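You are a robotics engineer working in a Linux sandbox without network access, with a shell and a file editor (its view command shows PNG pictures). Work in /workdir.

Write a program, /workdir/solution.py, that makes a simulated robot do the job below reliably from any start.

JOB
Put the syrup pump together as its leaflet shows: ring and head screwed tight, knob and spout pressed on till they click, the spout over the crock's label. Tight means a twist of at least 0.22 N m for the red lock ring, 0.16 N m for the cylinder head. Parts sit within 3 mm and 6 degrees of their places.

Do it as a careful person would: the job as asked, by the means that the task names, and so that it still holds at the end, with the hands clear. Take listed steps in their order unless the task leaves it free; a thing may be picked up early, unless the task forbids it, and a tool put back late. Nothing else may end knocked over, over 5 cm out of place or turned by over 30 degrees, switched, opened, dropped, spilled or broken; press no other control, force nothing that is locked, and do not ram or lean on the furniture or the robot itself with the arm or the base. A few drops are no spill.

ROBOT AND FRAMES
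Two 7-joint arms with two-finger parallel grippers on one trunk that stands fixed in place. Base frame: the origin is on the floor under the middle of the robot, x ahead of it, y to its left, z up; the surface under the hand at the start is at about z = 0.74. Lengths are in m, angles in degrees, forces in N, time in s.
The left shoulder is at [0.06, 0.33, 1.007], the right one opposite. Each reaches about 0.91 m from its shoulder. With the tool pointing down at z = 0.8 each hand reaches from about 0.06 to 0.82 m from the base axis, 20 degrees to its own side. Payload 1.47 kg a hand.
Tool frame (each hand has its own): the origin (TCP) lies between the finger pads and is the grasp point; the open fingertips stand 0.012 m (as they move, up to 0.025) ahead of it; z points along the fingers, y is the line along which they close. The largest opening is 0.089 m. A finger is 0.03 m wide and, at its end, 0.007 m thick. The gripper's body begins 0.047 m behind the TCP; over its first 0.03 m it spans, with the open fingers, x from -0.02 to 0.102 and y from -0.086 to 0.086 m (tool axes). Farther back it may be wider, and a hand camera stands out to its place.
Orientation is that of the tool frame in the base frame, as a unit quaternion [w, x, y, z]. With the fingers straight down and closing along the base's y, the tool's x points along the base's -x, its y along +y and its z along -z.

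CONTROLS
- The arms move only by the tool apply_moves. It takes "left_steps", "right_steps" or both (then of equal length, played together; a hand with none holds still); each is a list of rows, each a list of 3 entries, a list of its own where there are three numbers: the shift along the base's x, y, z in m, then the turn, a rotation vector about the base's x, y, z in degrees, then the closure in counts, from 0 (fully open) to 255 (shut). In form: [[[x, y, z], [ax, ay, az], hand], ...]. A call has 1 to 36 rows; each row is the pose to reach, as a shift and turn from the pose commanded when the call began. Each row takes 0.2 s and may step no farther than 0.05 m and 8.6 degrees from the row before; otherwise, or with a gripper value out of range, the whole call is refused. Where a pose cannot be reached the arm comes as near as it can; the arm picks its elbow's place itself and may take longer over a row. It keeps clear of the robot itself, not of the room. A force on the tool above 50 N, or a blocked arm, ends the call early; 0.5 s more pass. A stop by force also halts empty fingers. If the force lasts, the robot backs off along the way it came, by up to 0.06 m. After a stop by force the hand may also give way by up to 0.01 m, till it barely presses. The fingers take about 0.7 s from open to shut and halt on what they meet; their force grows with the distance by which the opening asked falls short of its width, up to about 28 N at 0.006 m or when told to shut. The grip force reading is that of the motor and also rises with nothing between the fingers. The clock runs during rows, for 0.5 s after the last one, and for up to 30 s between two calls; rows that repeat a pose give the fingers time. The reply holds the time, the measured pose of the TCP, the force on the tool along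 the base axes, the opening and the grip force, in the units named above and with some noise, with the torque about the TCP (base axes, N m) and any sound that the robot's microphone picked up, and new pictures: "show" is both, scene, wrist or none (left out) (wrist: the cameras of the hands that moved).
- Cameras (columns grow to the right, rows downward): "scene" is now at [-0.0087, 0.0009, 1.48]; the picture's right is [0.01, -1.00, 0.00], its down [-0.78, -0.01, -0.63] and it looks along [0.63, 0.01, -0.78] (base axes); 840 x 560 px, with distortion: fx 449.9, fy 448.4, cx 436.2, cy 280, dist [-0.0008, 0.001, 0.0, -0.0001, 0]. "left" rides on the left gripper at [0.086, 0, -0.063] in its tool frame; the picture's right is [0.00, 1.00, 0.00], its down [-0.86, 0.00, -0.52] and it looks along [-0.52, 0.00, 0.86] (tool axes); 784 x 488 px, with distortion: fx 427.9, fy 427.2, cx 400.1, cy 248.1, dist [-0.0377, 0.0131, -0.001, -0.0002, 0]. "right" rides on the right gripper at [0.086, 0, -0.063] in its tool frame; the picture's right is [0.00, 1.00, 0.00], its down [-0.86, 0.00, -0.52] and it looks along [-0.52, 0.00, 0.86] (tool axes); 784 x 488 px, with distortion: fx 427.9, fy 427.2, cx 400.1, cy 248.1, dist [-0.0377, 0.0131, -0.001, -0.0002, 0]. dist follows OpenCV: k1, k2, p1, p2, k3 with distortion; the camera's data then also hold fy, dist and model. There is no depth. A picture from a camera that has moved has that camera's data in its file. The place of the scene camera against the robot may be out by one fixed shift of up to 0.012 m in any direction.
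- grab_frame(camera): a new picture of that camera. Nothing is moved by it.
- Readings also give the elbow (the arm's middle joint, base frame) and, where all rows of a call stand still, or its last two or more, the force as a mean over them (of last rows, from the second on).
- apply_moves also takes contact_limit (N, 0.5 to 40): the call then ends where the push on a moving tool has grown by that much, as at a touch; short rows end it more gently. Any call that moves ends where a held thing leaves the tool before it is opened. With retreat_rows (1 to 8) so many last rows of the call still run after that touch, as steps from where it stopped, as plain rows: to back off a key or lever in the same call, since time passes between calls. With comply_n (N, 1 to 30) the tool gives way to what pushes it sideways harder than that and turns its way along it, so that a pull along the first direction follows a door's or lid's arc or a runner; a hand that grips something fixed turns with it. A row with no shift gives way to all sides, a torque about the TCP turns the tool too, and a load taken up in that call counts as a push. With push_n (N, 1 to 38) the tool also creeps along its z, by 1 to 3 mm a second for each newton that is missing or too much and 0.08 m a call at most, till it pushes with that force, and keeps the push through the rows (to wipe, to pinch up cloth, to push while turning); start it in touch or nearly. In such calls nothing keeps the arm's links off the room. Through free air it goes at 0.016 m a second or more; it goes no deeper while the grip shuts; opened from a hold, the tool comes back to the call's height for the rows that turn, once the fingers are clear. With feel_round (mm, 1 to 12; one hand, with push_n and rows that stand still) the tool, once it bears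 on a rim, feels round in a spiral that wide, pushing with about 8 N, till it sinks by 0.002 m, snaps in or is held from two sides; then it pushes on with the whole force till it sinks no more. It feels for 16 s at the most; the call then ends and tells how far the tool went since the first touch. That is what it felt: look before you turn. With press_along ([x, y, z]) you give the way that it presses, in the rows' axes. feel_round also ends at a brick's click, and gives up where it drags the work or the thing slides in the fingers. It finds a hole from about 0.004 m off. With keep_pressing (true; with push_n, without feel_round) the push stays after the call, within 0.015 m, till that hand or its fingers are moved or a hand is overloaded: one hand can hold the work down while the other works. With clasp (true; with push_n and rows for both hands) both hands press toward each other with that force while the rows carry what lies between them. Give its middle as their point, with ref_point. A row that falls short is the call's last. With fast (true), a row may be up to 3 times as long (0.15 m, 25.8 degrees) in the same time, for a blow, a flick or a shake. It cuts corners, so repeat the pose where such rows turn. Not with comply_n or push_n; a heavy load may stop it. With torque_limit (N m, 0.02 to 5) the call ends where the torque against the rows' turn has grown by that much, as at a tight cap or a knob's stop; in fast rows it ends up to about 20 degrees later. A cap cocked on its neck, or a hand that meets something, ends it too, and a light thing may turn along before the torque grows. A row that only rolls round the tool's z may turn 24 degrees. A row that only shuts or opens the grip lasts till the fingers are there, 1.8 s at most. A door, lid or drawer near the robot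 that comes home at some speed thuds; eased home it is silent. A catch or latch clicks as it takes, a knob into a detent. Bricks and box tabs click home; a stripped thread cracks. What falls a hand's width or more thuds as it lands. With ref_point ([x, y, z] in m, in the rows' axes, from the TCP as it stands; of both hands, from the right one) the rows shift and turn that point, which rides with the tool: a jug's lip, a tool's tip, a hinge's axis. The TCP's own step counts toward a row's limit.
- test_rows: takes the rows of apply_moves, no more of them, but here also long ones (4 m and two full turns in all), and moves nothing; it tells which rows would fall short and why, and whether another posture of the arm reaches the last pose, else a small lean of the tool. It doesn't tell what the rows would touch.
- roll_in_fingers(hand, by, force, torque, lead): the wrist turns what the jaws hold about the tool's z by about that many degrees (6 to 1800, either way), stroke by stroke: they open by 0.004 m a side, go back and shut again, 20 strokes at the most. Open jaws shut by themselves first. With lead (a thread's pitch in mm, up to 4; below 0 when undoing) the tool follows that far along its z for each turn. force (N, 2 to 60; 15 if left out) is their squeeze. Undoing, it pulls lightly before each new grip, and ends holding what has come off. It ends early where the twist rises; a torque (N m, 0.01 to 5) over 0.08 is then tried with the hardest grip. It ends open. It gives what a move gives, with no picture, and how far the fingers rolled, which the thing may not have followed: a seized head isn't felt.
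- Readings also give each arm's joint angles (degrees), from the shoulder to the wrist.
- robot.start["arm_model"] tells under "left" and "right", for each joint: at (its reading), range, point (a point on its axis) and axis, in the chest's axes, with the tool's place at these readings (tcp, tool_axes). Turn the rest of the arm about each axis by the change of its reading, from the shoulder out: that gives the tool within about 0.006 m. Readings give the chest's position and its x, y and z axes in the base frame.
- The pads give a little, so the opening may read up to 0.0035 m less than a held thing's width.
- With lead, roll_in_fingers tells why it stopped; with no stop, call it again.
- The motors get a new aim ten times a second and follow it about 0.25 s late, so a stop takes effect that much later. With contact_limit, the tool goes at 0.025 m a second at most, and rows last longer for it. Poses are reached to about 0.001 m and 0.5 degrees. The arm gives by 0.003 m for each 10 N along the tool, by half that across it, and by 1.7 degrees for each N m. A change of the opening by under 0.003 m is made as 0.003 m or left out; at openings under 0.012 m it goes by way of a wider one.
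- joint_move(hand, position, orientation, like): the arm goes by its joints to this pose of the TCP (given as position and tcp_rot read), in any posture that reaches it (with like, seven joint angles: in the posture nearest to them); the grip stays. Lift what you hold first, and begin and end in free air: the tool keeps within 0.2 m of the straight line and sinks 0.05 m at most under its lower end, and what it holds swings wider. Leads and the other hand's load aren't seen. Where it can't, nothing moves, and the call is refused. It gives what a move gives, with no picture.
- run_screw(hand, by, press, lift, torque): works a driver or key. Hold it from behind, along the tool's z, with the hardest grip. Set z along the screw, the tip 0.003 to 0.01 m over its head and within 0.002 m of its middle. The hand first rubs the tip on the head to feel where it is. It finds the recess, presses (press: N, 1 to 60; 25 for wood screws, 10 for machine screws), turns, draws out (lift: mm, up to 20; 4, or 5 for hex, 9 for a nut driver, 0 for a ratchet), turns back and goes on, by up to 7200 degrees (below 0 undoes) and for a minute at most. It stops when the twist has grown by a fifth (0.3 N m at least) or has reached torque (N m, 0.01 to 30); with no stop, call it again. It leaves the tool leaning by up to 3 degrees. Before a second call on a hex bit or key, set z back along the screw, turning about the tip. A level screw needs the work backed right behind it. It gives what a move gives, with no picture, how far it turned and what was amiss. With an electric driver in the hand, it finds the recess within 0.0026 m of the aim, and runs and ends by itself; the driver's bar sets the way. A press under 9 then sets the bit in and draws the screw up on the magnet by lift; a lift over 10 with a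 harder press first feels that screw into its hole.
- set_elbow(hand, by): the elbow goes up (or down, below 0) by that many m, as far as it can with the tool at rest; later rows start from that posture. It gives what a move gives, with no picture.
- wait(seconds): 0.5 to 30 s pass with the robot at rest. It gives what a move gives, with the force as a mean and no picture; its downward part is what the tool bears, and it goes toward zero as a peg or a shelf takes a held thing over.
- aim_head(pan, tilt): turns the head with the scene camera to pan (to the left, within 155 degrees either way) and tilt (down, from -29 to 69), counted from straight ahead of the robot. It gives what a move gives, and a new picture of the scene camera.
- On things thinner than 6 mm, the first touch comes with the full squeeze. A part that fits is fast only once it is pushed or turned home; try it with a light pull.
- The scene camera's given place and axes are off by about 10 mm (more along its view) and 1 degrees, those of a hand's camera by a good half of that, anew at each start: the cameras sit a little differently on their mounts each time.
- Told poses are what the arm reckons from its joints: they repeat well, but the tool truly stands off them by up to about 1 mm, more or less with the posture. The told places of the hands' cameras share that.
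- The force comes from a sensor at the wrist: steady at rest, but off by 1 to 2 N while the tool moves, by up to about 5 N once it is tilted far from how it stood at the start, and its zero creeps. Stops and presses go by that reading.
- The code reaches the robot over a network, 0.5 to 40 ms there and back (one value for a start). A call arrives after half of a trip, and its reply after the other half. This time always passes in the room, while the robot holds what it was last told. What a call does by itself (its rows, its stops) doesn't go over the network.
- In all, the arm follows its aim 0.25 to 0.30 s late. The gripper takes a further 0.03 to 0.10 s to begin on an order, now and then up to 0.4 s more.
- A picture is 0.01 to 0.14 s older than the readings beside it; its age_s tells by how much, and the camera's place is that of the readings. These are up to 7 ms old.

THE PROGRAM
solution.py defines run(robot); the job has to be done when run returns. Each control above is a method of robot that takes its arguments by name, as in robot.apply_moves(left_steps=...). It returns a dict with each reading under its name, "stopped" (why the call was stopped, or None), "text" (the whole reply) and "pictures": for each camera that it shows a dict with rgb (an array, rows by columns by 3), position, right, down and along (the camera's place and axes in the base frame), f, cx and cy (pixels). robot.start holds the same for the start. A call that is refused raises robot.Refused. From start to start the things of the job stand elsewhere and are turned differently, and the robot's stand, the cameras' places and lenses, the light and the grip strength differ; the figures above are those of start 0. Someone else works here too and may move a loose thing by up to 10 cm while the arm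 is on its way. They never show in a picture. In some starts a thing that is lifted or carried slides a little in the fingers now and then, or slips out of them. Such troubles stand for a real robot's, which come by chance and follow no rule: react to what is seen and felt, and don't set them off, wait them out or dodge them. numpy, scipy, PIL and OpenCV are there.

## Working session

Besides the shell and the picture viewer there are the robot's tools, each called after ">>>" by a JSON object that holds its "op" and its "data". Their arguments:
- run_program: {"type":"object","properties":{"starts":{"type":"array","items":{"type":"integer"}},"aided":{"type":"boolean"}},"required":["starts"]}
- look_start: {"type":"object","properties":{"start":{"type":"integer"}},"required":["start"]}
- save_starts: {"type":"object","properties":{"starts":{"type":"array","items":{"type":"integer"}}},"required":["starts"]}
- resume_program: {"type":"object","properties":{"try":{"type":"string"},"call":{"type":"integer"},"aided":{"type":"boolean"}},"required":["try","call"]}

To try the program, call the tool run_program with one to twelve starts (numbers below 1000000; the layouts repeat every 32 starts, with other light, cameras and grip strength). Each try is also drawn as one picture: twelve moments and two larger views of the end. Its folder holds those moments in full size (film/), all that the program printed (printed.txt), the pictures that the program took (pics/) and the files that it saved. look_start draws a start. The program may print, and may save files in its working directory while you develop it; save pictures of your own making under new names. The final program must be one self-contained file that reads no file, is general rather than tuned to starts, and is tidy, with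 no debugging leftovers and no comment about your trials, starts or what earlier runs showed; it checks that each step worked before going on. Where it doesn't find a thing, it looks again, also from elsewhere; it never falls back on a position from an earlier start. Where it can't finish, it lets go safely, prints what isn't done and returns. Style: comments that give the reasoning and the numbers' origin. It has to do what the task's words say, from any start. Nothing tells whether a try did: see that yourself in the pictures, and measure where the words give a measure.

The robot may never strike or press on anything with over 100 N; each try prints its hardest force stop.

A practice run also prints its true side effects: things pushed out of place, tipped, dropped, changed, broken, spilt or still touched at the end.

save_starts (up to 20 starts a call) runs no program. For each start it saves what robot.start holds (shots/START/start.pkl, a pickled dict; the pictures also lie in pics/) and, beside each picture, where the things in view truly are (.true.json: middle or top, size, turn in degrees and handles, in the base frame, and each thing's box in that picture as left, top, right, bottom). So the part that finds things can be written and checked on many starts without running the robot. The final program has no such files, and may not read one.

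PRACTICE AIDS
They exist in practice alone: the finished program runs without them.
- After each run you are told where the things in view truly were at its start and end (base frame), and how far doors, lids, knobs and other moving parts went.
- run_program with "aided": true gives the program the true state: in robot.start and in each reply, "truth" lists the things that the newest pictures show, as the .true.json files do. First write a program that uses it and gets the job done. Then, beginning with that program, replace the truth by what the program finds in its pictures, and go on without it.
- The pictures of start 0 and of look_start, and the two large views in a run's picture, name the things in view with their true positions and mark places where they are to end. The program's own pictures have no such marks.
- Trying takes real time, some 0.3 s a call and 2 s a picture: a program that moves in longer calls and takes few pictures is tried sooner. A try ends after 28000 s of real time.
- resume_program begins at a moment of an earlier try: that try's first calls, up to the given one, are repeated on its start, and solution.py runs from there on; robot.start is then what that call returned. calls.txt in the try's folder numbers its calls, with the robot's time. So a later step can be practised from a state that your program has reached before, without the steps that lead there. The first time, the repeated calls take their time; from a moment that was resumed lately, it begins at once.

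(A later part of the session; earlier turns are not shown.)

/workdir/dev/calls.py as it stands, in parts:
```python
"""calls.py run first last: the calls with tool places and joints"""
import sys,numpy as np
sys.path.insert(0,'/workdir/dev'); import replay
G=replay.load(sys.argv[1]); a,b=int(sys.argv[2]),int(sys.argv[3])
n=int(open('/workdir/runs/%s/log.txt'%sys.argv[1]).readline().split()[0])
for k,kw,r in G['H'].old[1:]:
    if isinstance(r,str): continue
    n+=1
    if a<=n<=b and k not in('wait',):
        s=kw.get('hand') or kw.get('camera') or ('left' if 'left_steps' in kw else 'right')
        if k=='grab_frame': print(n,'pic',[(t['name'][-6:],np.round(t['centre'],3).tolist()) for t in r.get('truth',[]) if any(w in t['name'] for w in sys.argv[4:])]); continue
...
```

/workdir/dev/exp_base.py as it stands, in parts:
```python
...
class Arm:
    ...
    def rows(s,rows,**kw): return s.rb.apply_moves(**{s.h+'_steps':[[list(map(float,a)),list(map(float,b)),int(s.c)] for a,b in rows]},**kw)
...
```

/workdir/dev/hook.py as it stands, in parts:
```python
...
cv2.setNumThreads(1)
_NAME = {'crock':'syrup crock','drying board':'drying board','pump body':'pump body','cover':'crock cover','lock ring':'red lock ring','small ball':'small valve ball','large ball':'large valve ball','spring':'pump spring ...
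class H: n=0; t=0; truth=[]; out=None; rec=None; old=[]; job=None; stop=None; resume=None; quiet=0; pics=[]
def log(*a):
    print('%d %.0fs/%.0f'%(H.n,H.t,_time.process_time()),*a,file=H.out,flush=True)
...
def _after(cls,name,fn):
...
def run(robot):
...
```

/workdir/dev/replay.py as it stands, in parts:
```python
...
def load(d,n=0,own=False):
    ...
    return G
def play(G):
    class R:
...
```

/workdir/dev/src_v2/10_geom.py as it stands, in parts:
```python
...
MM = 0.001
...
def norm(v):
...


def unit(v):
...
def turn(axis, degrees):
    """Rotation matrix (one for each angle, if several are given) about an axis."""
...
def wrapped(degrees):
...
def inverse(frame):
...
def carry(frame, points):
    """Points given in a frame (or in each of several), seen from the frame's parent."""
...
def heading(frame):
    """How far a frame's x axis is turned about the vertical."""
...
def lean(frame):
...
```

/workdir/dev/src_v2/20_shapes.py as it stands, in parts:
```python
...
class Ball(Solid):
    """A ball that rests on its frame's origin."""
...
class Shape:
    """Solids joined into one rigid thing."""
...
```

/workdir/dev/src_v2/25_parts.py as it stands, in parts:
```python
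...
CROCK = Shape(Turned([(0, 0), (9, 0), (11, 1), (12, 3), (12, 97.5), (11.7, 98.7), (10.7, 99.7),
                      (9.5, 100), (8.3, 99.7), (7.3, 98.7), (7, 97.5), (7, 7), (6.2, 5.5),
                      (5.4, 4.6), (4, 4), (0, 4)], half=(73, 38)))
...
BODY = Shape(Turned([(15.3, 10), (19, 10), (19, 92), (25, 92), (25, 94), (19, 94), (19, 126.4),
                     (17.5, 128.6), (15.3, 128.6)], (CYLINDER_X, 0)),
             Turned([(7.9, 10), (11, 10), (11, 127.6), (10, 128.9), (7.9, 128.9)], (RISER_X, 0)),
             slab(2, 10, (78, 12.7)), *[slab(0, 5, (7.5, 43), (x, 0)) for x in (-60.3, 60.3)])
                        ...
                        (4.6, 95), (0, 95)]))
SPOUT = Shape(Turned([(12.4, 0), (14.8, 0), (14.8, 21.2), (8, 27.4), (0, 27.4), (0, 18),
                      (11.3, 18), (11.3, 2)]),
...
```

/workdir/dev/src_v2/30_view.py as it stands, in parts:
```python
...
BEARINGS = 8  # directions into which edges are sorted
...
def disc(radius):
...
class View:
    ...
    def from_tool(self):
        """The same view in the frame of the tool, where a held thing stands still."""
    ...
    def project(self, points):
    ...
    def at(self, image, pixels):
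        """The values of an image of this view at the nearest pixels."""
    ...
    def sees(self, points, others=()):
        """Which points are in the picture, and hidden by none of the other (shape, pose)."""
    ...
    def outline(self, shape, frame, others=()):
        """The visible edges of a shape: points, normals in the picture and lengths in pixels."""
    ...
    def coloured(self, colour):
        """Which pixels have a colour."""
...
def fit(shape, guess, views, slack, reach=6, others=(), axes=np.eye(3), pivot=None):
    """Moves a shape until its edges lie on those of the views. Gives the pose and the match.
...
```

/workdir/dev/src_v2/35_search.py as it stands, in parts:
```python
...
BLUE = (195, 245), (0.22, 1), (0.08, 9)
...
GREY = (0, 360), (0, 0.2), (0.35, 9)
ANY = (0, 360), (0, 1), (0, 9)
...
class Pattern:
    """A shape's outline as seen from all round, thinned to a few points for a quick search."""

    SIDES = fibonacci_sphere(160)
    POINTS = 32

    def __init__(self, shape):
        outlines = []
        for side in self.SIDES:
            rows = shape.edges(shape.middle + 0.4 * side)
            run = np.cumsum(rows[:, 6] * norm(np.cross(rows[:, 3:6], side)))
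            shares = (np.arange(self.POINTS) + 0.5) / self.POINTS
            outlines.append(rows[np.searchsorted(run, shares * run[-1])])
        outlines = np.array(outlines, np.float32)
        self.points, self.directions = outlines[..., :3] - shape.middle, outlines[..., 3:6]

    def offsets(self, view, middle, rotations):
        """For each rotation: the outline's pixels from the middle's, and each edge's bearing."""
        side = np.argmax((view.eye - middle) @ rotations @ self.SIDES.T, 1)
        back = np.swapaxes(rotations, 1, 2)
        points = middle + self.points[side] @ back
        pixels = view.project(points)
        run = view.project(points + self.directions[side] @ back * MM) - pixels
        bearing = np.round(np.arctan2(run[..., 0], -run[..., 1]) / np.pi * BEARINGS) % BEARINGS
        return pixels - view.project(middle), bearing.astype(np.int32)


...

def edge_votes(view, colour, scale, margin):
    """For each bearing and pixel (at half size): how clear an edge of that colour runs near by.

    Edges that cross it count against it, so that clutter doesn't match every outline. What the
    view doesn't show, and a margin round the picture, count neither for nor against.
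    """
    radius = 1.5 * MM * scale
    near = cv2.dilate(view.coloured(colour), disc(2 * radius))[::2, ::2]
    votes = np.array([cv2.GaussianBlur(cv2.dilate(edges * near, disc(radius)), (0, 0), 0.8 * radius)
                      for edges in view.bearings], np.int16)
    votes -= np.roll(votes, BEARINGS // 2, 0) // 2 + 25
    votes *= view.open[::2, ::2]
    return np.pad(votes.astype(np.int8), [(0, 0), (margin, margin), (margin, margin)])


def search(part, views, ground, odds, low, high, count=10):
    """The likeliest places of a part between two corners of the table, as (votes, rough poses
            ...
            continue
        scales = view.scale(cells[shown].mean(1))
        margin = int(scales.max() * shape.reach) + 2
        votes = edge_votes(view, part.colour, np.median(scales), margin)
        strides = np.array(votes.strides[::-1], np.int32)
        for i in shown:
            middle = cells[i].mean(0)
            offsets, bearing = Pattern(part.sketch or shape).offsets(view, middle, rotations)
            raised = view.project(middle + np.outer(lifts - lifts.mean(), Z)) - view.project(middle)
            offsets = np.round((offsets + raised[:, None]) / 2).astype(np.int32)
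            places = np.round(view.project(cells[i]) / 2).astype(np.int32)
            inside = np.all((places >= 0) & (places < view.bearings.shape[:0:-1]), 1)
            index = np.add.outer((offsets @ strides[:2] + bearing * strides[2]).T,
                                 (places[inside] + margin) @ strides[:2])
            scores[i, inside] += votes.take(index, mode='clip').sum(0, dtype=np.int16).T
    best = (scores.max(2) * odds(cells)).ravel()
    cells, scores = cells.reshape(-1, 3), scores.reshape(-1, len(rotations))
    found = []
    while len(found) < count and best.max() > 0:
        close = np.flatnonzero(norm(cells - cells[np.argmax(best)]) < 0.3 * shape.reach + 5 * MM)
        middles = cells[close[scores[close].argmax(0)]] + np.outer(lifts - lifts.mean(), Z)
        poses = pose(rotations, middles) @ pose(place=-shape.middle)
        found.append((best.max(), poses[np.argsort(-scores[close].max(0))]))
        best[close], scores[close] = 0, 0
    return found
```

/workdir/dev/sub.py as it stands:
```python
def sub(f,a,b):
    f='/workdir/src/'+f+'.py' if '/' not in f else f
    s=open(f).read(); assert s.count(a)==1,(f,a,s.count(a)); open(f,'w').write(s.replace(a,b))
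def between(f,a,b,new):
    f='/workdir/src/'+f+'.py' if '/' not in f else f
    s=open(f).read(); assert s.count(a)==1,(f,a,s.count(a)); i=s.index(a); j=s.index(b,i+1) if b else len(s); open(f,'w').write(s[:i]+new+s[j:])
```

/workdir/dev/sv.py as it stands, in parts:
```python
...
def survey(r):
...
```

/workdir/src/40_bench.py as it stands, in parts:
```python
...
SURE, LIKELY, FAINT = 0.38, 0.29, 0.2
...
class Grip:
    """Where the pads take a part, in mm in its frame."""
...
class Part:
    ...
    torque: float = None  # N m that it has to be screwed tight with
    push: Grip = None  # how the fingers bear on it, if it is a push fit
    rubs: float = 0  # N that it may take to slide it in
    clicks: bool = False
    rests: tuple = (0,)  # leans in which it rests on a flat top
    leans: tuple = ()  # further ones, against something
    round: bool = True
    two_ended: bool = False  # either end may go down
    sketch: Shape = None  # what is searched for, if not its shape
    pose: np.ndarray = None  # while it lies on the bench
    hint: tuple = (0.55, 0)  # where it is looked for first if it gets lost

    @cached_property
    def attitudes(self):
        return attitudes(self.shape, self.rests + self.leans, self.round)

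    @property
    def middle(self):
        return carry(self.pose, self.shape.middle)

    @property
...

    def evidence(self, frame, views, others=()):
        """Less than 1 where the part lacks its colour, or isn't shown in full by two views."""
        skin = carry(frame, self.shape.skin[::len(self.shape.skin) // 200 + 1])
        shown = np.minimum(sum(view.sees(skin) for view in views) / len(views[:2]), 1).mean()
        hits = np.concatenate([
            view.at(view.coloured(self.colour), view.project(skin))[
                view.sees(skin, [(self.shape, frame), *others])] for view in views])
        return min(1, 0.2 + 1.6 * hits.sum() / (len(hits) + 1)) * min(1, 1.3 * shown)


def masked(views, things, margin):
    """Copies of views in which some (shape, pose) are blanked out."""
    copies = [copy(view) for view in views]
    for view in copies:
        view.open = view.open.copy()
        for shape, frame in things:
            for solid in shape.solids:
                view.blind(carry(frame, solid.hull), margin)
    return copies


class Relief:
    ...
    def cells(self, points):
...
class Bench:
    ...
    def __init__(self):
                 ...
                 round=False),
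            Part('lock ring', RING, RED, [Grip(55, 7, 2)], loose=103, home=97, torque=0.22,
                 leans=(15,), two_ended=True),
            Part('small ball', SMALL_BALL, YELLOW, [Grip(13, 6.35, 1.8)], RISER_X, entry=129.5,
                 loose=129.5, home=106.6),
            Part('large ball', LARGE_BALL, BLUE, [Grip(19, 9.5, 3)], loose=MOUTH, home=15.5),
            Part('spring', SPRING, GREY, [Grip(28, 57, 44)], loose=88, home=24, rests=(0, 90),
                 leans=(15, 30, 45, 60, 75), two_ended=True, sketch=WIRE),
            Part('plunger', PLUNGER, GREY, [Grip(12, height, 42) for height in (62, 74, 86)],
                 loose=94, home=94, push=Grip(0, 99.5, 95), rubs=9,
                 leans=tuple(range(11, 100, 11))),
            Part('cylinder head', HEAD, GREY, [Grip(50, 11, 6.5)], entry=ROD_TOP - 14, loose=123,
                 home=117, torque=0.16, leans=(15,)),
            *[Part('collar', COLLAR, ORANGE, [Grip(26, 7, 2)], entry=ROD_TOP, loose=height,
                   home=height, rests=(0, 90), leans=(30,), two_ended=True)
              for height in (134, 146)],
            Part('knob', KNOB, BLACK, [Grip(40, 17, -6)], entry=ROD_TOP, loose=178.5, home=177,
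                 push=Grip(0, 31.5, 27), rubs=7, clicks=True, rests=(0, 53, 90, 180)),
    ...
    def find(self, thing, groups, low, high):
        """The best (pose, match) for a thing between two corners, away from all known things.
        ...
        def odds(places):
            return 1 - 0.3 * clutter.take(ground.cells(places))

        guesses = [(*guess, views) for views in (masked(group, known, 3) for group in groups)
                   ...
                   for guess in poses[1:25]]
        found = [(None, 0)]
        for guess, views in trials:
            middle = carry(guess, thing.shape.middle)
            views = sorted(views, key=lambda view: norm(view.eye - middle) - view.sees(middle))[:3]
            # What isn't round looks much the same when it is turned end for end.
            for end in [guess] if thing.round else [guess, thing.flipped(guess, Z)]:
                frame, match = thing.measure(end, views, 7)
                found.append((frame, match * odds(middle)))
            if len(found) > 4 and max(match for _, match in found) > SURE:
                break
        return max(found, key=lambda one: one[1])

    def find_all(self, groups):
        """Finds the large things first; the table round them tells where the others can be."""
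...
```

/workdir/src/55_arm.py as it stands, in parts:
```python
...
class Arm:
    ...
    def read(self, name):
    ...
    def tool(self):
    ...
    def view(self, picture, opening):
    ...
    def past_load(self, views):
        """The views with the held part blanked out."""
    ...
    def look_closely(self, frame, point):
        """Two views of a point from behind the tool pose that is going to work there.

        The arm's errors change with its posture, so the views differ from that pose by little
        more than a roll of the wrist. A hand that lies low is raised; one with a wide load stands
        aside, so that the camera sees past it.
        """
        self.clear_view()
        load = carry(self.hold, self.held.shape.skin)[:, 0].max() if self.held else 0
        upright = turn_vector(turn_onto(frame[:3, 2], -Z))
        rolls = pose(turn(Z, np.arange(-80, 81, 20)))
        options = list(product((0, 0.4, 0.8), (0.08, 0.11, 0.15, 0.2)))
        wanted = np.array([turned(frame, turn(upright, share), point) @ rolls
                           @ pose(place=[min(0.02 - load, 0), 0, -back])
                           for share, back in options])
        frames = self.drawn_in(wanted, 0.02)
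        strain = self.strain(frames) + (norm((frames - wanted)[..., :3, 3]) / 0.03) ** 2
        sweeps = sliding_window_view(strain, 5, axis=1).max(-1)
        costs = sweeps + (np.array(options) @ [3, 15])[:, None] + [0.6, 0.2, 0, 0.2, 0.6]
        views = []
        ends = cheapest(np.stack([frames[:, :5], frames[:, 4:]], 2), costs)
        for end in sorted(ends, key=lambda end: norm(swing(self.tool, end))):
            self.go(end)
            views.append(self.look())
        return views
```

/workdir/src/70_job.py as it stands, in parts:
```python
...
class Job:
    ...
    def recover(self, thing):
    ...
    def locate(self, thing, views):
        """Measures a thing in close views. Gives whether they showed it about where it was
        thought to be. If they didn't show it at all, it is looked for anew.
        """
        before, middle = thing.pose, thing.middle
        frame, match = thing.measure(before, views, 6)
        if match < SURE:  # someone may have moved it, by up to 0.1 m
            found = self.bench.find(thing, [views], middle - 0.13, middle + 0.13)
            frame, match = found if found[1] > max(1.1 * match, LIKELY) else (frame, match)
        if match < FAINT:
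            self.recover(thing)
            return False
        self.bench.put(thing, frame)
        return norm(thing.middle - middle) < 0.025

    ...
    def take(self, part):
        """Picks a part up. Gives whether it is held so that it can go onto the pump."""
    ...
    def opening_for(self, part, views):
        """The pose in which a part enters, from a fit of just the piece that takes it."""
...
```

View /workdir/dev/a.png

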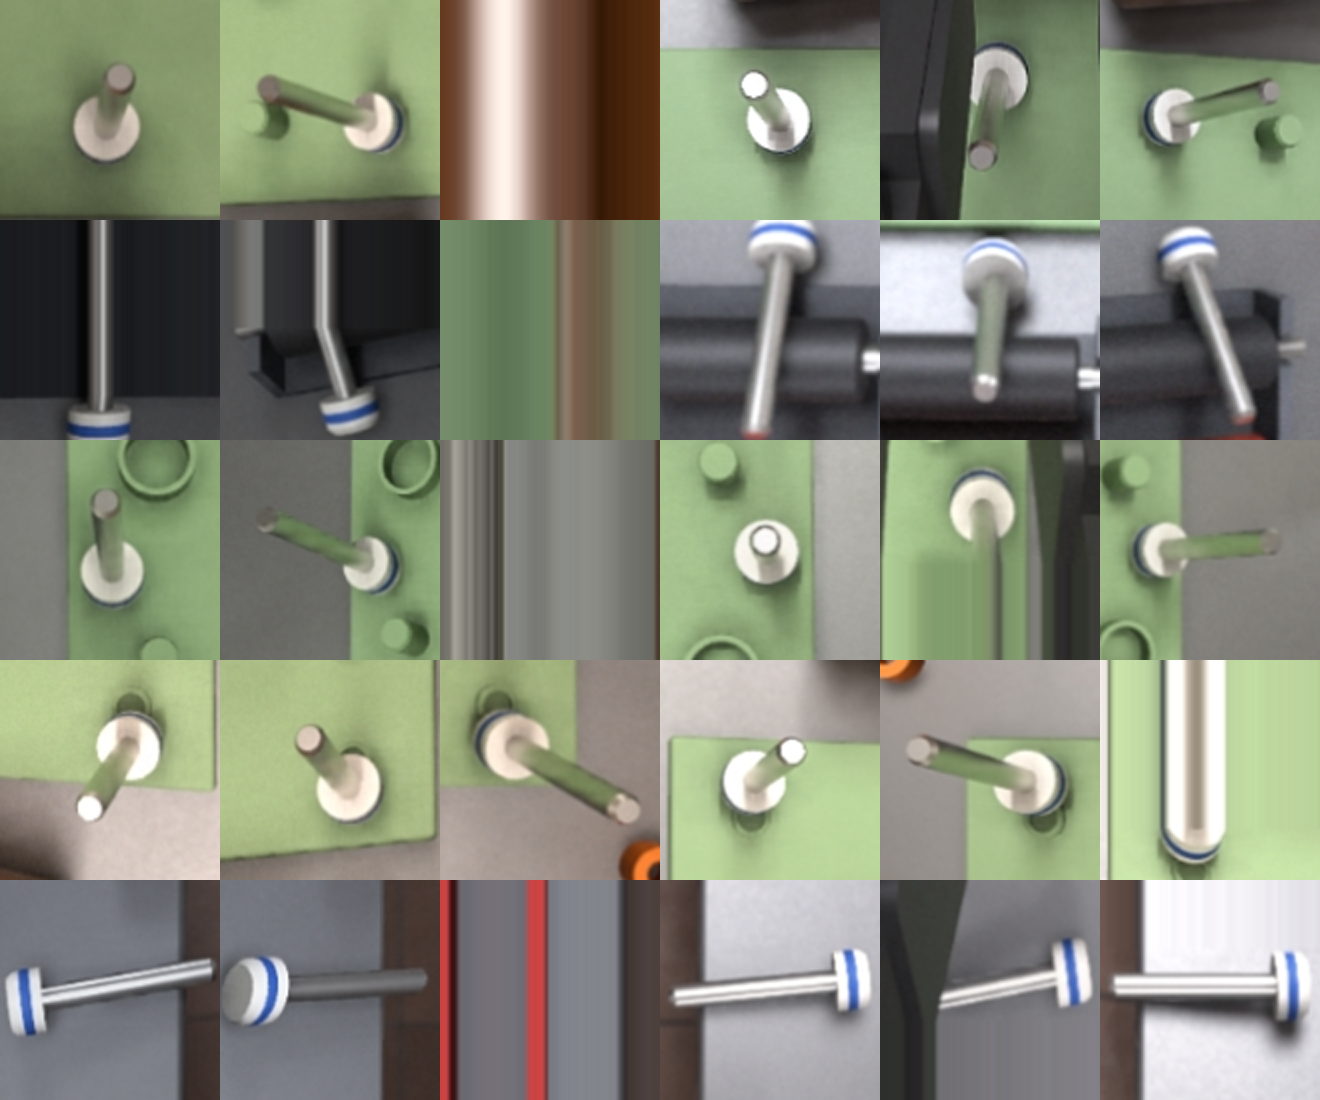

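```bash
cd /workdir && export OMP_NUM_THREADS=1 OPENBLAS_NUM_THREADS=1; grep -n "CIRCLE" src/*.py | head -3; cat > /tmp/e.py <<'E'
import sys; sys.path.insert(0,'/workdir/dev')
from sub import *
sub('25_parts',"SPOUT = Shape(","""# Its rod mirrors what is near, so the plunger is told by the blue seal round its piston.
SEAL = (15.2 * Ball.CIRCLE + 7.5 * Z) * MM
SPOUT = Shape(""")
sub('35_search',"def edge_votes(view, colour, scale, margin):","def edge_votes(view, colour, scale, margin):")
sub('35_search','''count neither for nor against.
''','''count neither for nor against. One more
    layer counts against places that have no blue within a seal's radius.
''')
sub('35_search',"""    votes *= view.open[::2, ::2]
""","""    blue = cv2.dilate(view.coloured(BLUE)[::2, ::2], disc(9 * MM * scale))
    votes = np.vstack([votes, [np.where(blue, 0, -100)]]) * view.open[::2, ::2]
""")
sub('35_search',"""            raised = view.project(middle""","""            if part.sealed:  # the seal weighs as much as a quarter of the outline
                seal = middle + np.tile(SEAL.mean(0) - shape.middle, (8, 1)) @ rotations.mT
                offsets = np.hstack([offsets, view.project(seal) - view.project(middle)])
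                bearing = np.pad(bearing, [(0, 0), (0, 8)], constant_values=BEARINGS)
            raised = view.project(middle""")
sub('40_bench',"    sketch: Shape = None","    sealed: bool = False  # whether it wears the blue seal\n    sketch: Shape = None")
sub('40_bench',"PLUNGER, GREY,","PLUNGER, ANY,")
sub('40_bench',"push=Grip(0, 99.5, 95), rubs=9,","push=Grip(0, 99.5, 95), rubs=9, sealed=True,")
between('40_bench','    def evidence(self','def masked','''    def evidence(self, frame, views, others=()):
        """Less than 1 where the part lacks its colour, or isn't shown in full by two views."""
        skin = carry(frame, self.shape.skin[::len(self.shape.skin) // 200 + 1])
        shown = np.minimum(sum(view.sees(skin) for view in views) / len(views[:2]), 1).mean()
        points, colour = (carry(frame, SEAL), BLUE) if self.sealed else (skin, self.colour)
        hits = np.concatenate([
            view.at(cv2.dilate(view.coloured(colour), disc(2 * self.sealed)), view.project(points))[
                view.sees(points, [(self.shape, frame), *others])] for view in views])
        return min(1, 0.2 + 1.6 * (hits.sum() + 1) / (len(hits) + 1)) * min(1, 1.3 * shown)


''')
E
python /tmp/e.py; cat > dev/svall.py <<'E'
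"""svall.py runs...: the survey offline; prints only what is wrong or weak"""
import sys,io,time; sys.path.insert(0,'/workdir/dev')
import sv
for r in sys.argv[1:]:
    G,b,groups=sv.survey(r); globals().update(G); H.out=io.StringIO(); res=[]
    def note(x,bb,t,*a):
        T=[u for u in H.all if u['name']==_NAME[t.name]]
        e=min([norm(carry(x[0],t.shape.middle)[:2]-u['centre'][:2]) for u in T]+[9]) if x[0] is not None else 9
        res.append((t.name,x[1],e*1e3 if T else 0))
    _after(Bench,'find',note); t=time.process_time(); b.find_all(groups)
    print(r,'%.0fs'%(time.process_time()-t),'; '.join('%s %.2f%s'%(n,m,' ERR%.0f'%e if e>5 else '') for n,m,e in res if m<.4 or e>5 or n=='plunger'),flush=True)
E
python dev/svall.py 030_start60 030_start46 030_start33 > /tmp/a.txt 2>&1 & python dev/svall.py 029_start12 029_start18 028_start20; wait; cat /tmp/a.txt
```

```text
src/20_shapes.py:175:    CIRCLE = turn(Z, np.arange(0, 360, 9)) @ X
src/20_shapes.py:185:        return self.middle + self.radius * np.vstack(self.CIRCLE @ turn(X, np.arange(0, 180, 15)))
src/20_shapes.py:189:        spokes = self.CIRCLE @ turn_onto(Z, toward).T
029_start12 71s large ball 0.33; plunger 0.34
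029_start18 67s plunger 0.55; collar 0.67 ERR363
028_start20 69s plunger 0.42
030_start60 73s plunger 0.27
030_start46 72s plunger 0.27
030_start33 70s plunger 0.26
```

```bash
cd /workdir && export OMP_NUM_THREADS=1 OPENBLAS_NUM_THREADS=1; cat > /tmp/p.py <<'E'
import sys,io,pickle,glob; sys.path.insert(0,'/workdir/dev')
import sv
for r in sys.argv[1:]:
    G,b,groups=sv.survey(r); globals().update(G); H.out=io.StringIO()
    s=pickle.load(open('/workdir/runs/%s/snap50.pkl'%r,'rb'))
    for t,p in zip(b.things[:8],s['poses']): t.pose=p
    T=[u for u in H.all if u['name']=='plunger'][0]; res=[]
    def note(x,t,g,views,reach):
        pts=carry(x[0],SEAL); sh=[]
        for v in views:
            m=v.sees(pts,[(t.shape,x[0])]); sh.append('%d/%d'%((v.at(cv2.dilate(v.coloured(BLUE),disc(2)),v.project(pts))[m]>0).sum(),m.sum()))
        res.append((round(x[1],2),round(t.evidence(x[0],views),2),int(norm(carry(x[0],t.shape.middle)-T['centre'])*1e3),' '.join(sh)))
    _after(Part,'measure',note); G['SURE']=1
    b.find(b.plunger,groups,(0.2,-0.5),(0.95,0.58))
    print(r,'true:',*['%.2f e%.2f %d %s;'%x for x in sorted([x for x in res if x[2]<12])[::-1][:2]],'false:',*['%.2f e%.2f %d %s;'%x for x in sorted([x for x in res if x[2]>=60])[::-1][:2]])
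E
python /tmp/p.py 030_start60 030_start46 030_start33 030_start38 030_start47 030_start42 > /tmp/a.txt 2>&1 & python /tmp/p.py 029_start12 030_start34 030_start36 030_start37 030_start39 030_start40; wait; cat /tmp/a.txt
```

```text
029_start12 true: 0.49 e1.00 0 23/24 16/23 17/24; false: 0.09 e0.73 65 9/24 7/24 7/23; 0.03 e0.24 267 0/10 0/15 0/13;
030_start34 true: 0.20 e0.35 2 0/25 0/24 6/24; false: 0.18 e0.61 182 0/0 6/24 0/0; 0.08 e0.24 909 0/0 0/24 0/0;
030_start36 true: 0.15 e0.31 1 0/25 0/24 4/24; false: 0.08 e0.25 504 0/24 0/0 0/6; 0.07 e0.22 193 0/24 0/24 0/24;
030_start37 true: 0.12 e0.22 1 0/24 0/15 0/0; false: 0.08 e0.27 552 0/12 0/0 0/0; 0.08 e0.24 527 0/24 0/0 0/0;
030_start39 true: 0.34 e0.64 1 0/34 15/23 0/0; 0.31 e0.63 1 0/25 10/24 9/24; false: 0.11 e0.26 397 0/12 0/15 0/0; 0.08 e0.25 444 0/24 0/9 0/0;
030_start40 true: false: 0.19 e0.71 325 0/0 0/1 0/0; 0.16 e0.42 170 0/0 0/0 0/0;
030_start60 true: 0.27 e0.48 1 0/27 0/16 11/24; 0.25 e0.48 1 0/26 8/24 0/0; false: 0.08 e0.22 225 0/24 0/24 0/23; 0.07 e0.25 385 0/0 0/24 0/0;
030_start46 true: 0.39 e1.00 2 18/24 8/23 19/24; false: 0.07 e0.23 107 0/24 0/24 0/0; 0.06 e0.23 270 0/16 0/17 0/16;
030_start33 true: 0.26 e0.56 1 0/24 10/24 0/0; 0.16 e0.31 2 0/40 0/24 5/24; false: 0.08 e0.24 340 0/24 0/0 0/0; 0.07 e0.24 311 0/24 0/11 0/0;
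030_start38 true: 0.34 e0.57 0 0/27 3/24 12/17; 0.23 e0.39 2 0/25 0/25 8/24; false: 0.12 e0.46 625 4/4 0/24 0/0; 0.11 e0.29 300 0/0 0/9 0/0;
030_start47 true: 0.14 e0.26 1 0/25 2/24 0/24; false: 0.23 e0.64 474 0/0 0/0 0/0; 0.07 e0.22 309 0/24 0/24 0/24;
030_start42 true: 0.29 e0.58 1 0/25 11/24 0/0; 0.25 e0.50 1 0/27 0/18 12/24; false: 0.19 e0.68 500 0/0 0/0 0/0; 0.07 e0.26 147 0/10 0/0 0/0;
```

```bash
cd /workdir && export OMP_NUM_THREADS=1 OPENBLAS_NUM_THREADS=1; cat > /tmp/e.py <<'E'
import sys; sys.path.insert(0,'/workdir/dev')
from sub import *
import shutil
shutil.copy('/workdir/dev/src_v2/35_search.py','/workdir/src/35_search.py')
sub('35_search','''count neither for nor against.
''','''count neither for nor against. One more
    layer counts against places that have no blue within a seal's radius.
''')
sub('35_search',"""    votes *= view.open[::2, ::2]
""","""    blue = cv2.dilate(view.coloured(BLUE)[::2, ::2], disc(9 * MM * scale))
    votes = np.vstack([votes, [np.where(blue, 0, -100)]]) * view.open[::2, ::2]
""")
sub('35_search',"""            index = np.add.outer((offsets @ strides[:2] + bearing * strides[2]).T,
                                 (places[inside] + margin) @ strides[:2])
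            scores[i, inside] += votes.take(index, mode='clip').sum(0, dtype=np.int16).T
""","""            index = np.add.outer((offsets @ strides[:2] + bearing * strides[2]).T,
                                 (places[inside] + margin) @ strides[:2])
            cast = votes.take(index, mode='clip')
            # Where a seal has to show, it weighs as much as a quarter of the outline.
            from_side = abs(unit(view.eye - middle) @ rotations[:, :, 2].T) < 0.75
            seal = cast[-1].T * np.int16(8 * part.sealed * from_side)
            scores[i, inside] += cast[:-1].sum(0, dtype=np.int16).T + seal
""")
sub('35_search','''thinned to a few points for a quick search."""''','''thinned to a few points for a quick search.

    After them comes the place of the seal, should it wear one.
    """''')
sub('35_search',"""            outlines.append(rows[np.searchsorted(run, shares * run[-1])])
""","""            outlines.append([*rows[np.searchsorted(run, shares * run[-1]), :6], [*SEAL.mean(0), *Z]])
""")
sub('35_search',"""        return pixels - view.project(middle), bearing""","""        bearing[:, -1] = BEARINGS
        return pixels - view.project(middle), bearing""")
between('40_bench','    def evidence(self','def masked','''    def evidence(self, frame, views, others=()):
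        """Less than 1 where the part lacks its colour, or its seal where that faces a view."""
        hits = [1]
        for view in views:
            points, coloured = carry(frame, self.shape.sparse), view.coloured(self.colour)
            if self.sealed:
                facing = Ball.CIRCLE @ unit(carry(inverse(frame), view.eye)) > 0.6
                points = carry(frame, SEAL[facing])
                coloured = cv2.dilate(view.coloured(BLUE), disc(2))
            points = points[view.sees(points, [(self.shape, frame), *others])]
            hits.extend(view.at(coloured, view.project(points)))
        return min(1, 0.2 + 1.6 * np.mean(hits))

    def shown(self, frame, views):
        """Less than 1 unless two of the views show most of the part."""
        seen = sum(view.sees(carry(frame, self.shape.sparse)) for view in views) / len(views[:2])
        return min(1, 1.3 * np.minimum(seen, 1).mean())


''')
sub('40_bench',"found.append((frame, match * odds(middle)))","found.append((frame, match * odds(middle) * thing.shown(frame, views)))")
sub('40_bench',"""            return 1 - 0.3 * clutter.take(ground.cells(places))
""","""            doubts = sum(norm(places[..., :2] - place) < 0.04 for place in thing.not_at)
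            return 0.7 ** (doubts + clutter.take(ground.cells(places)) * (not thing.sealed))
""")
sub('40_bench',"""if it gets lost
""","""if it gets lost
    not_at: tuple = ()  # places where it was thought to be, and a close look didn't show it
""")
sub('70_job',"""        if match < FAINT:
            self.recover(thing)
""","""        if match < FAINT:
            thing.not_at += (middle[:2],)
            self.recover(thing)
""")
E
python /tmp/e.py; sed -n '/^class Shape/,$p' src/20_shapes.py; grep -n "skin\[" src/*.py
```

```text
class Shape:
    """Solids joined into one rigid thing."""

    def __init__(self, *solids):
        self.solids = solids
        skin = np.vstack([solid.skin() for solid in solids])
        self.low, self.high = skin.min(0), skin.max(0)
        self.middle, self.height = (self.low + self.high) / 2, self.high[2]
        self.reach = norm(skin - self.middle).max()
        self.skin = skin[np.unique(np.round(skin / (2 * MM)), axis=0, return_index=True)[1]]

    def hides(self, points, eye):
        """For each point, whether the shape is in the eye's way (both in the shape's frame)."""
        return np.any([solid.hides(points, eye) for solid in self.solids], 0)

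    def edges(self, eye):
        rows = np.vstack([solid.edges(eye) for solid in self.solids])
        return rows[~self.hides(rows[:, :3], eye)]


src/20_shapes.py:28:        return skin[ConvexHull(skin).vertices]
src/20_shapes.py:219:        self.skin = skin[np.unique(np.round(skin / (2 * MM)), axis=0, return_index=True)[1]]
src/35_search.py:93:    lifts = -((shape.skin[::3] - shape.middle) @ rotations[:, 2].T).min(0)
src/55_arm.py:50:            points = np.vstack([points, carry(self.hold, skin[::len(skin) // 800 + 1])])
src/70_job.py:163:        foot = CROCK.skin[CROCK.skin[:, 2] < 3.5 * MM][::3]
```

```bash
cd /workdir && export OMP_NUM_THREADS=1 OPENBLAS_NUM_THREADS=1; cat > /tmp/e.py <<'E'
import sys; sys.path.insert(0,'/workdir/dev')
from sub import *
sub('20_shapes',"return_index=True)[1]]\n","return_index=True)[1]]\n        self.sparse = self.skin[::len(self.skin) // 200 + 1]\n")
sub('55_arm',"[min(0.02 - load, 0), 0, -back]","[np.clip(0.02 - load, -0.04, 0), 0, -back]")
sub('35_search',"""            outlines.append([*rows[np.searchsorted(run, shares * run[-1]), :6], [*SEAL.mean(0), *Z]])
""","""            rows = rows[np.searchsorted(run, shares * run[-1]), :6]
            outlines.append([*rows, [*SEAL.mean(0), *Z]])
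""")
E
python /tmp/e.py; cat > dev/harvest.py <<'E'
"""steps(run,name,hook): replays one step of a run with its own code, with a hook installed"""
import sys,io,re; sys.path.insert(0,'/workdir/dev'); import replay
def step(r,name,install):
    m=re.search(r'^(\d+) \S+ == '+name,open('/workdir/runs/%s/log.txt'%r).read(),re.M)
    if not m: return
    G=replay.load(r,int(m[1]),own=True); G['H'].out=io.StringIO(); install(G)
    def end(*a): raise G['Ended']
    G['_after'](G['Job'],'put_on',end); replay.play(G)
    o=G['H'].out.getvalue()
    if 'hook error' in o: print(o[o.index('hook error'):][:400])
E
cat > /tmp/p.py <<'E'
import sys; sys.path.insert(0,'/workdir/dev'); import harvest
def install(G):
    globals().update(G); st={}
    def ch(x,j,views):
        arm=j.arm; T={t['name']:t for t in H.all}; c=T['syrup crock']; b=T['pump body']
        held=views[-1].tool@arm.hold
        he=np.r_[(carry(held,BODY.middle)-b['centre'])*1e3, wrapped(heading(held)-b['yaw']+90)]
        if len(views)==2: st['v']=arm.past_load(views); st['p']=j.crock.pose; return
        out=[]
        for vs,z in ((st['v'],3),(st['v'],.2),(st['v']+arm.past_load(views),3),(st['v']+arm.past_load(views),.2),(arm.past_load(views),.2)):
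            f,m=fit(CROCK,st['p'],vs,(.02,.02,5,3,3,z),6)
            e=np.r_[(carry(f,CROCK.middle)-c['centre'])*1e3, wrapped(heading(f)-c['yaw']+90)]-he
            out.append('%.2f %4.1f %4.1f %4.1f'%(m,e[0],e[1],e[3]))
        print(R[-7:],' | '.join(out),flush=True); raise Ended
    _after(Job,'check_hold',ch)
for R in sys.argv[1:]: harvest.step(R,'pump body',install)
E
cd runs; python /tmp/p.py 029_* 030_start3[346] > /tmp/a.txt 2>&1 & python /tmp/p.py 030_start3[789] 030_start[46]* > /tmp/b.txt 2>&1; wait; cat /tmp/a.txt /tmp/b.txt; cat /tmp/a.txt /tmp/b.txt | tr -d '|' | awk 'NF==21{for(i=2;i<=NF;i++)s[i]+=$i*$i;n++}END{for(i=2;i<=21;i++)printf "%.2f ",sqrt(s[i]/n)}'
```

```text
start12 0.65 -0.3  0.3 -0.0 | 0.64 -0.3  0.3 -0.0 | 0.68 -0.4  0.2  0.0 | 0.68 -0.4  0.2  0.1 | 0.72 -0.5  0.1  0.0
start18 0.56 -0.1  0.2 -0.1 | 0.55 -0.0  0.3 -0.0 | 0.55 -0.2  0.0 -0.2 | 0.55 -0.2  0.0 -0.1 | 0.66 -0.5 -0.1 -0.1
start23 0.69 -1.0 -0.8 -0.1 | 0.66 -1.0 -0.8 -0.1 | 0.62 -0.9 -0.7 -0.0 | 0.61 -0.9 -0.7 -0.0 | 0.61 -0.7 -0.5 -0.0
start28 0.67  0.1  1.6 -0.3 | 0.60 -0.3  0.3 -0.4 | 0.54  0.0  0.2 -0.4 | 0.53  0.1  0.2 -0.4 | 0.58  0.6  0.1 -0.3
start30 0.56  0.9  0.3 -0.1 | 0.56  0.9  0.2 -0.1 | 0.53  0.8  0.3 -0.2 | 0.52  0.2  0.1 -0.3 | 0.61  0.1  0.0 -0.4
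start33 0.55  0.8  0.6 -0.2 | 0.54  0.9  0.6 -0.2 | 0.57 -0.7  0.4 -0.1 | 0.56 -0.5  0.5 -0.2 | 0.68 -0.3  0.7 -0.1
start34 0.44  1.5  2.1  0.0 | 0.42 -0.7  1.8 -0.2 | 0.46 -0.8  1.6 -0.2 | 0.46 -0.8  1.7 -0.2 | 0.56 -0.9  1.5 -0.4
start36 0.63  0.1 -0.7 -0.3 | 0.57 -1.1  0.4 -0.0 | 0.59 -1.0  0.4 -0.0 | 0.59 -1.0  0.4 -0.0 | 0.63 -1.0  0.4 -0.0
start37 0.57  0.9 -0.4 -0.2 | 0.57  1.0 -0.4 -0.1 | 0.54  0.0 -0.4 -0.1 | 0.54  0.0 -0.4 -0.1 | 0.57  0.1 -0.3  0.0
start38 0.54 -1.0  1.7 -0.0 | 0.52 -1.0  1.6  0.1 | 0.58 -0.9  0.5 -0.5 | 0.57 -0.9  0.6 -0.5 | 0.65 -0.7  0.6 -0.5
start39 0.57 -0.4  0.3  0.1 | 0.50 -0.3 -0.0  0.4 | 0.60 -0.2  0.3 -0.0 | 0.59 -0.3  0.3 -0.1 | 0.65 -0.2  0.3 -0.1
start40 0.69  0.1 -0.2  0.6 | 0.63  0.1 -0.4  0.7 | 0.62  0.0 -0.4  0.4 | 0.60  0.1 -0.5  0.5 | 0.62 -0.4  3.2  0.5
start41 0.55  0.3  0.6  0.1 | 0.54  0.4  0.6  0.1 | 0.61  0.4  0.5  0.1 | 0.59  0.4  0.5  0.1 | 0.63  0.3  0.5  0.1
start42 0.67 -0.9 -1.3 -0.9 | 0.65 -0.6 -1.1 -0.8 | 0.64 -0.3 -1.1 -0.8 | 0.63 -0.4 -1.0 -0.8 | 0.61 -0.4 -0.9 -0.9
start46 0.59 -0.2  1.2  0.1 | 0.59 -0.2  1.2  0.1 | 0.59 -0.3  1.0  0.1 | 0.59 -0.2  1.0  0.1 | 0.67 -0.3  0.8  0.1
pump body: the crock is nowhere to be seen
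start47 0.46 -0.9  0.5  0.9 | 0.46 -1.1 -0.7  1.0 | 0.50 -2.2  0.4  0.8 | 0.49 -0.8  0.2  0.8 | 0.58 -0.7 -0.2  0.7
start60 0.62  0.7  0.6  0.1 | 0.58  0.4  0.5 -0.4 | 0.59  0.5  0.7 -0.1 | 0.56  0.4  0.6 -0.1 | 0.54  0.2  0.6  0.0
0.59 0.73 0.97 0.37 0.57 0.71 0.82 0.40 0.58 0.77 0.66 0.34 0.57 0.54 0.66 0.36 0.62 0.53 0.97 0.36 
```

```bash
cd /workdir && export OMP_NUM_THREADS=1 OPENBLAS_NUM_THREADS=1; cat > /tmp/p.py <<'E'
import sys; sys.path.insert(0,'/workdir/dev'); import harvest
def install(G):
    globals().update(G); st={}
    def ch(x,j,views):
        arm=j.arm; p=arm.held; held=views[-1].tool@arm.hold; mid=carry(held,p.shape.middle)
        if len(views)==2: st['v']=arm.past_load(views); return
        T={t['name']:t for t in sorted(H.all,key=lambda t:-norm(mid-t['centre']))}; b=T['pump body']; t=T[_NAME[p.name]]
        he=(mid-t['centre'])[:2]*1e3
        true=np.array(T['plunger']['centre']) if p.entry>140 else b['centre']+turn(Z,b['yaw']-90)@X*p.x*MM
        out=[]
        for vs in (st['v'],st['v']+arm.past_load(views)):
            out.append('%4.1f %4.1f'%tuple((j.opening_for(p,vs)[:3,3]-true)[:2]*1e3-he))
        if p.sketch:
            vs,up=[v.from_tool() for v in views],arm.hold[:3,2]
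            f,m=fit(p.shape,arm.hold,vs,(.7,4,.02,2,.2,.02),5,axes=np.c_[np.cross(Y,up),Y,up],pivot=57*MM*Z)
            f2=views[-1].tool@f
            out.append('# m%.2f ln %.1f -> %.1f true %d e%s -> %s'%(m,lean(held),lean(f2),min(t['tilt'],180-t['tilt']),he.round(1),((carry(f2,p.shape.middle)-t['centre'])[:2]*1e3).round(1)))
        print(R[-7:],N.replace(' ','_'),' | '.join(out),flush=True); raise Ended
    _after(Job,'check_hold',ch)
for R in sys.argv[1:]:
    for N in ('lock ring','spring','plunger','collar'): harvest.step(R,N,install)
E
cd runs; python /tmp/p.py 029_* 028_start{11,20} 030_start33 > /tmp/a.txt 2>&1 & python /tmp/p.py 030_start3[46789] 030_start4[027] > /tmp/b.txt 2>&1; wait; cat /tmp/a.txt /tmp/b.txt | grep spring | sed 's/spring.*#//'; cat /tmp/a.txt /tmp/b.txt | sed 's/#.*//' | tr -d '|' | awk 'NF==6{a[$2]+=$3*$3+$4*$4;b[$2]+=$5*$5+$6*$6;n[$2]++}END{for(k in n)printf "%s %d %.2f %.2f\n",k,n[k],sqrt(a[k]/n[k]),sqrt(b[k]/n[k])}'
```

```text
start12  m0.42 ln 0.2 -> 0.3 true 0 e[-0.4 -0.5] -> [-0.4 -0.2]
spring: the fingers came down on something
start18  m0.43 ln 0.1 -> 1.9 true 0 e[ 0.1 -1.1] -> [-0.6 -1.6]
start23  m0.45 ln 0.2 -> 1.8 true 1 e[ 0.4 -0.6] -> [ 0.4 -2.3]
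start28  m0.43 ln 0.2 -> 0.4 true 1 e[ 1.3 -0. ] -> [0.8 0.5]
start30  m0.50 ln 0.3 -> 0.9 true 0 e[-0.2  0.7] -> [-0.3  0.2]
start11  m0.56 ln 0.2 -> 0.2 true 1 e[ 0.6 -1.1] -> [ 0.6 -1. ]
start20  m0.49 ln 5.5 -> 5.6 true 0 e[1.8 1.8] -> [1.9 1.8]
start33  m0.46 ln 0.4 -> 1.5 true 0 e[-0.6  0.3] -> [0.1 0.5]
start34  m0.42 ln 0.1 -> 0.6 true 1 e[-0.9 -0.1] -> [-1.  -0.7]
start36  m0.44 ln 0.1 -> 0.5 true 1 e[-0.7  0.5] -> [0.  0.9]
start37  m0.43 ln 0.4 -> 1.4 true 0 e[-0.3  0.2] -> [-0.3  0.3]
start38  m0.47 ln 0.1 -> 1.4 true 0 e[0.4 1. ] -> [-0.  -0.1]
start39  m0.41 ln 0.2 -> 2.9 true 1 e[-1.  -0.4] -> [0.5 2.8]
start40  m0.43 ln 0.1 -> 2.4 true 3 e[0.7 1.5] -> [-0.1  0.7]
start42  m0.43 ln 0.3 -> 0.7 true 0 e[-0.3 -0.6] -> [ 0.1 -0.5]
start47  m0.45 ln 0.5 -> 2.8 true 1 e[-1.4  2.2] -> [-1.7  2.4]
lock_ring 16 0.65 0.62
plunger 16 1.07 1.03
spring 16 0.99 1.01
collar 16 0.76 0.76
```

```bash
cd /workdir && cat > dev/slides.py <<'E'
import sys,re,glob
for f in sys.argv[1:]:
    out=[]; name=''; prev=None; touched=False
    for l in open('/workdir/runs/%s/log.txt'%f):
        if ' == ' in l: name=l.split('== ')[1].strip(); touched=False
        if 'taken w' in l: t0=float(l.split()[1].split('s')[0])
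        if re.search('touches (ease|feel).* True',l): touched=True
        if 'slipped' in l: out.append('%s OUT'%name)
        if 'fit check_hold' in l:
            v=[float(x) for x in re.findall(r'-?\d+\.\d*',l.split('check_hold')[1])]
            if prev is None: prev=v
            else:
                if v[0]>prev[0]+.1 and not touched and (max(map(abs,v[1:4]))>3.5 or max(map(abs,v[4:]))>2.8): out.append('%s@%s+%.0fs r%.0f z%.1f'%(name,l.split()[0],float(l.split()[1].split('s')[0])-t0,v[2],v[6]))
                prev=None
    print(f,'; '.join(out))
E
cd runs; python ../dev/slides.py 022_* 023_* 024_* 025_* 026_* 027_* 028_* 029_* 030_* 2>&1
```

```text
022_start0 
022_start19 
022_start3 
022_start9 
023_start0 
023_start19 pump body OUT; large ball@424+10s r-0 z2.4
023_start3 
023_start9 cover OUT
024_start9 
025_start9 
026_start9 
027_start0 
027_start12 
027_start13 pump body@83+13s r6 z-0.1; spring@405+8s r-0 z5.4; spring@409+13s r-1 z3.2; plunger@444+13s r4 z0.2
028_start11 
028_start12 
028_start18 spring@362+14s r0 z-1.8
028_start20 spring@340+13s r5 z-0.5
028_start23 
028_start28 
028_start30 
029_start12 
029_start18 
029_start23 
029_start28 pump body@81+16s r-0 z4.1; cover@156+44s r-0 z6.9; cover@180+87s r-2 z3.1
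029_start30 
030_start33 
030_start34 
030_start36 
030_start37 large ball@319+16s r-0 z1.8
030_start38 
030_start39 
030_start40 pump body@74+9s r-2 z5.4
030_start41 cover OUT
030_start42 
030_start46 
030_start47 
030_start60 
```

```bash
cd /workdir; for x in "023_start19 93" "023_start9 135"; do set -- $x; grep -B7 -A6 "slipped out" runs/$1/log.txt | sed 's/  */ /g;s/\[ /[/g;s/ \]/]/g' | cut -c1-140; echo; done; python dev/calls.py 030_start41 123 141 "crock cover"
```

```text
75 134s/51 plan 0.5 left pad[0. 0. 12.] pick hd92 ln0 place hd92 ln0
84 149s/52 measure pump body m0.43 [0.645 0.255 0.805] hd-177.9 ln0.0 err[0.3 0.4 1.] true hd-178 ln0
84 149s/52 plan 0.5 left pad[0. 0. 12.] pick hd92 ln0 place hd92 ln0
87 155s/52 touches take False [0.2 0.6 -0.6] [0.3 -0.1 0.1]
89 156s/52 fit check_still m0.48 [0.1 -0.2 0.] [-0.3 -0.1 -0.1]
91 160s/52 taken w 0.0379 27.9
93 162s/52 STOP stopped in row 1 (left hand): the held thing left the tool; the commanded pose is now the measured one
93 162s/52 TROUBLE pump body it slipped out of the fingers @ assemble:1966 put_on:1789 look_closely:1429 go:1357 move:1286 follow:1280 act:1
96 166s/52 == pump body
106 177s/54 find pump body m0.47 [0.691 0.243 0.805] hd178.7 ln0.0 err[0.5 0.3 0.9] true hd179 ln0
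106 177s/54 plan 1.2 left pad[0. 0. 12.] pick hd104 ln15 place hd107 ln15
113 188s/55 measure pump body m0.47 [0.69 0.244 0.805] hd178.8 ln0.0 err[0.5 0.7 0.8] true hd179 ln0
113 188s/55 plan 1.2 left pad[0. 0. 12.] pick hd104 ln15 place hd107 ln15
116 195s/55 touches take False [0.4 0.6 0.] [0. 0.7 0.5]

121 195s/54 == cover
121 195s/54 plan 5.9 left pad[0. 0. 18.] pick hd-93 ln0 place hd-84 ln0
128 204s/54 measure cover m0.63 [0.659 0.351 0.748] hd177.3 ln0.0 err[-0.9 -1.5 0.2] true hd178 ln0
128 204s/54 plan 5.9 left pad[0. 0. 18.] pick hd-93 ln0 place hd-84 ln0
131 211s/55 touches take False [-0.2 0.3 0.8] [-0.2 -0.2 0.5]
133 212s/55 fit check_still m0.58 [-0.3 0.2 0.1] [0.5 0.1 0.3]
135 215s/55 STOP stopped in row 8 (left hand): the held thing left the tool; the commanded pose is now the measured one
135 215s/55 TROUBLE cover it slipped out of the fingers @ assemble:1965 take:1731 move:1286 follow:1280 act:1265
138 218s/55 == cover
148 233s/56 find cover m0.58 [0.657 0.35 0.747] hd177.6 ln0.0 err[-0.4 -1.7 -0.8] true hd178 ln0
148 233s/56 plan 5.9 left pad[0. 0. 18.] pick hd88 ln0 place hd96 ln0
155 243s/57 measure cover m0.62 [0.657 0.351 0.748] hd177.7 ln0.0 err[-0.4 -1.3 0.1] true hd178 ln0
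155 243s/57 plan 5.9 left pad[0. 0. 18.] pick hd88 ln0 place hd96 ln0
158 249s/57 touches take False [-0.2 -0.3 -0.4] [0. 0. 0.3]

123 apply l 9 [0.647 0.354 0.768] [ 0 37 -3 99  3 43 83] [-0. -0.  0.] 
124 apply l 1 [0.647 0.354 0.768] [ 0 37 -3 99  3 43 83] [-0. -0.  0.] 
125 apply l 8 [0.647 0.354 0.804] [ 1 33 -4 98  3 47 83] [-0. -0. -1.] 
126 apply l 9 [0.647 0.354 0.98 ] [ 1 22 -5 85  2 72 84] [-0.  0. -1.] 
127 joint l 0 [0.564 0.041 0.983] [ 27  21   2  86  -1  72 127] [-0. -0. -1.] 
129 pic [(' cover', [0.575, 0.042, 0.962])]
130 apply l 10 [0.528 0.063 0.983] [19 13 11 98 -2 68 48] [-0. -0. -0.] 
132 pic [(' cover', [0.531, 0.051, 0.962])]
133 apply l 4 [0.573 0.118 1.016] [ 18   3   7 110 -14  51  65] [-0. -0. -0.] 
135 pic [(' cover', [0.585, 0.108, 0.997])]
136 joint l 0 [0.518 0.109 1.011] [  18    0   -2  113   29   63 -121] [-0. -1. -0.] 
138 pic [(' cover', [0.508, 0.105, 0.983])]
139 joint l 0 [0.609 0.05  1.014] [ 18  29   1  71  18  80 -71] [-0. -0.  0.] 
140 apply l 1 [0.609 0.05  1.014] [ 18  29   1  71  18  80 -71] [-0. -0.  0.] 
141 apply l 4 [0.614 0.061 1.047] [ 17  30   1  64  18  86 -70] [-0. -1.  0.] 
```

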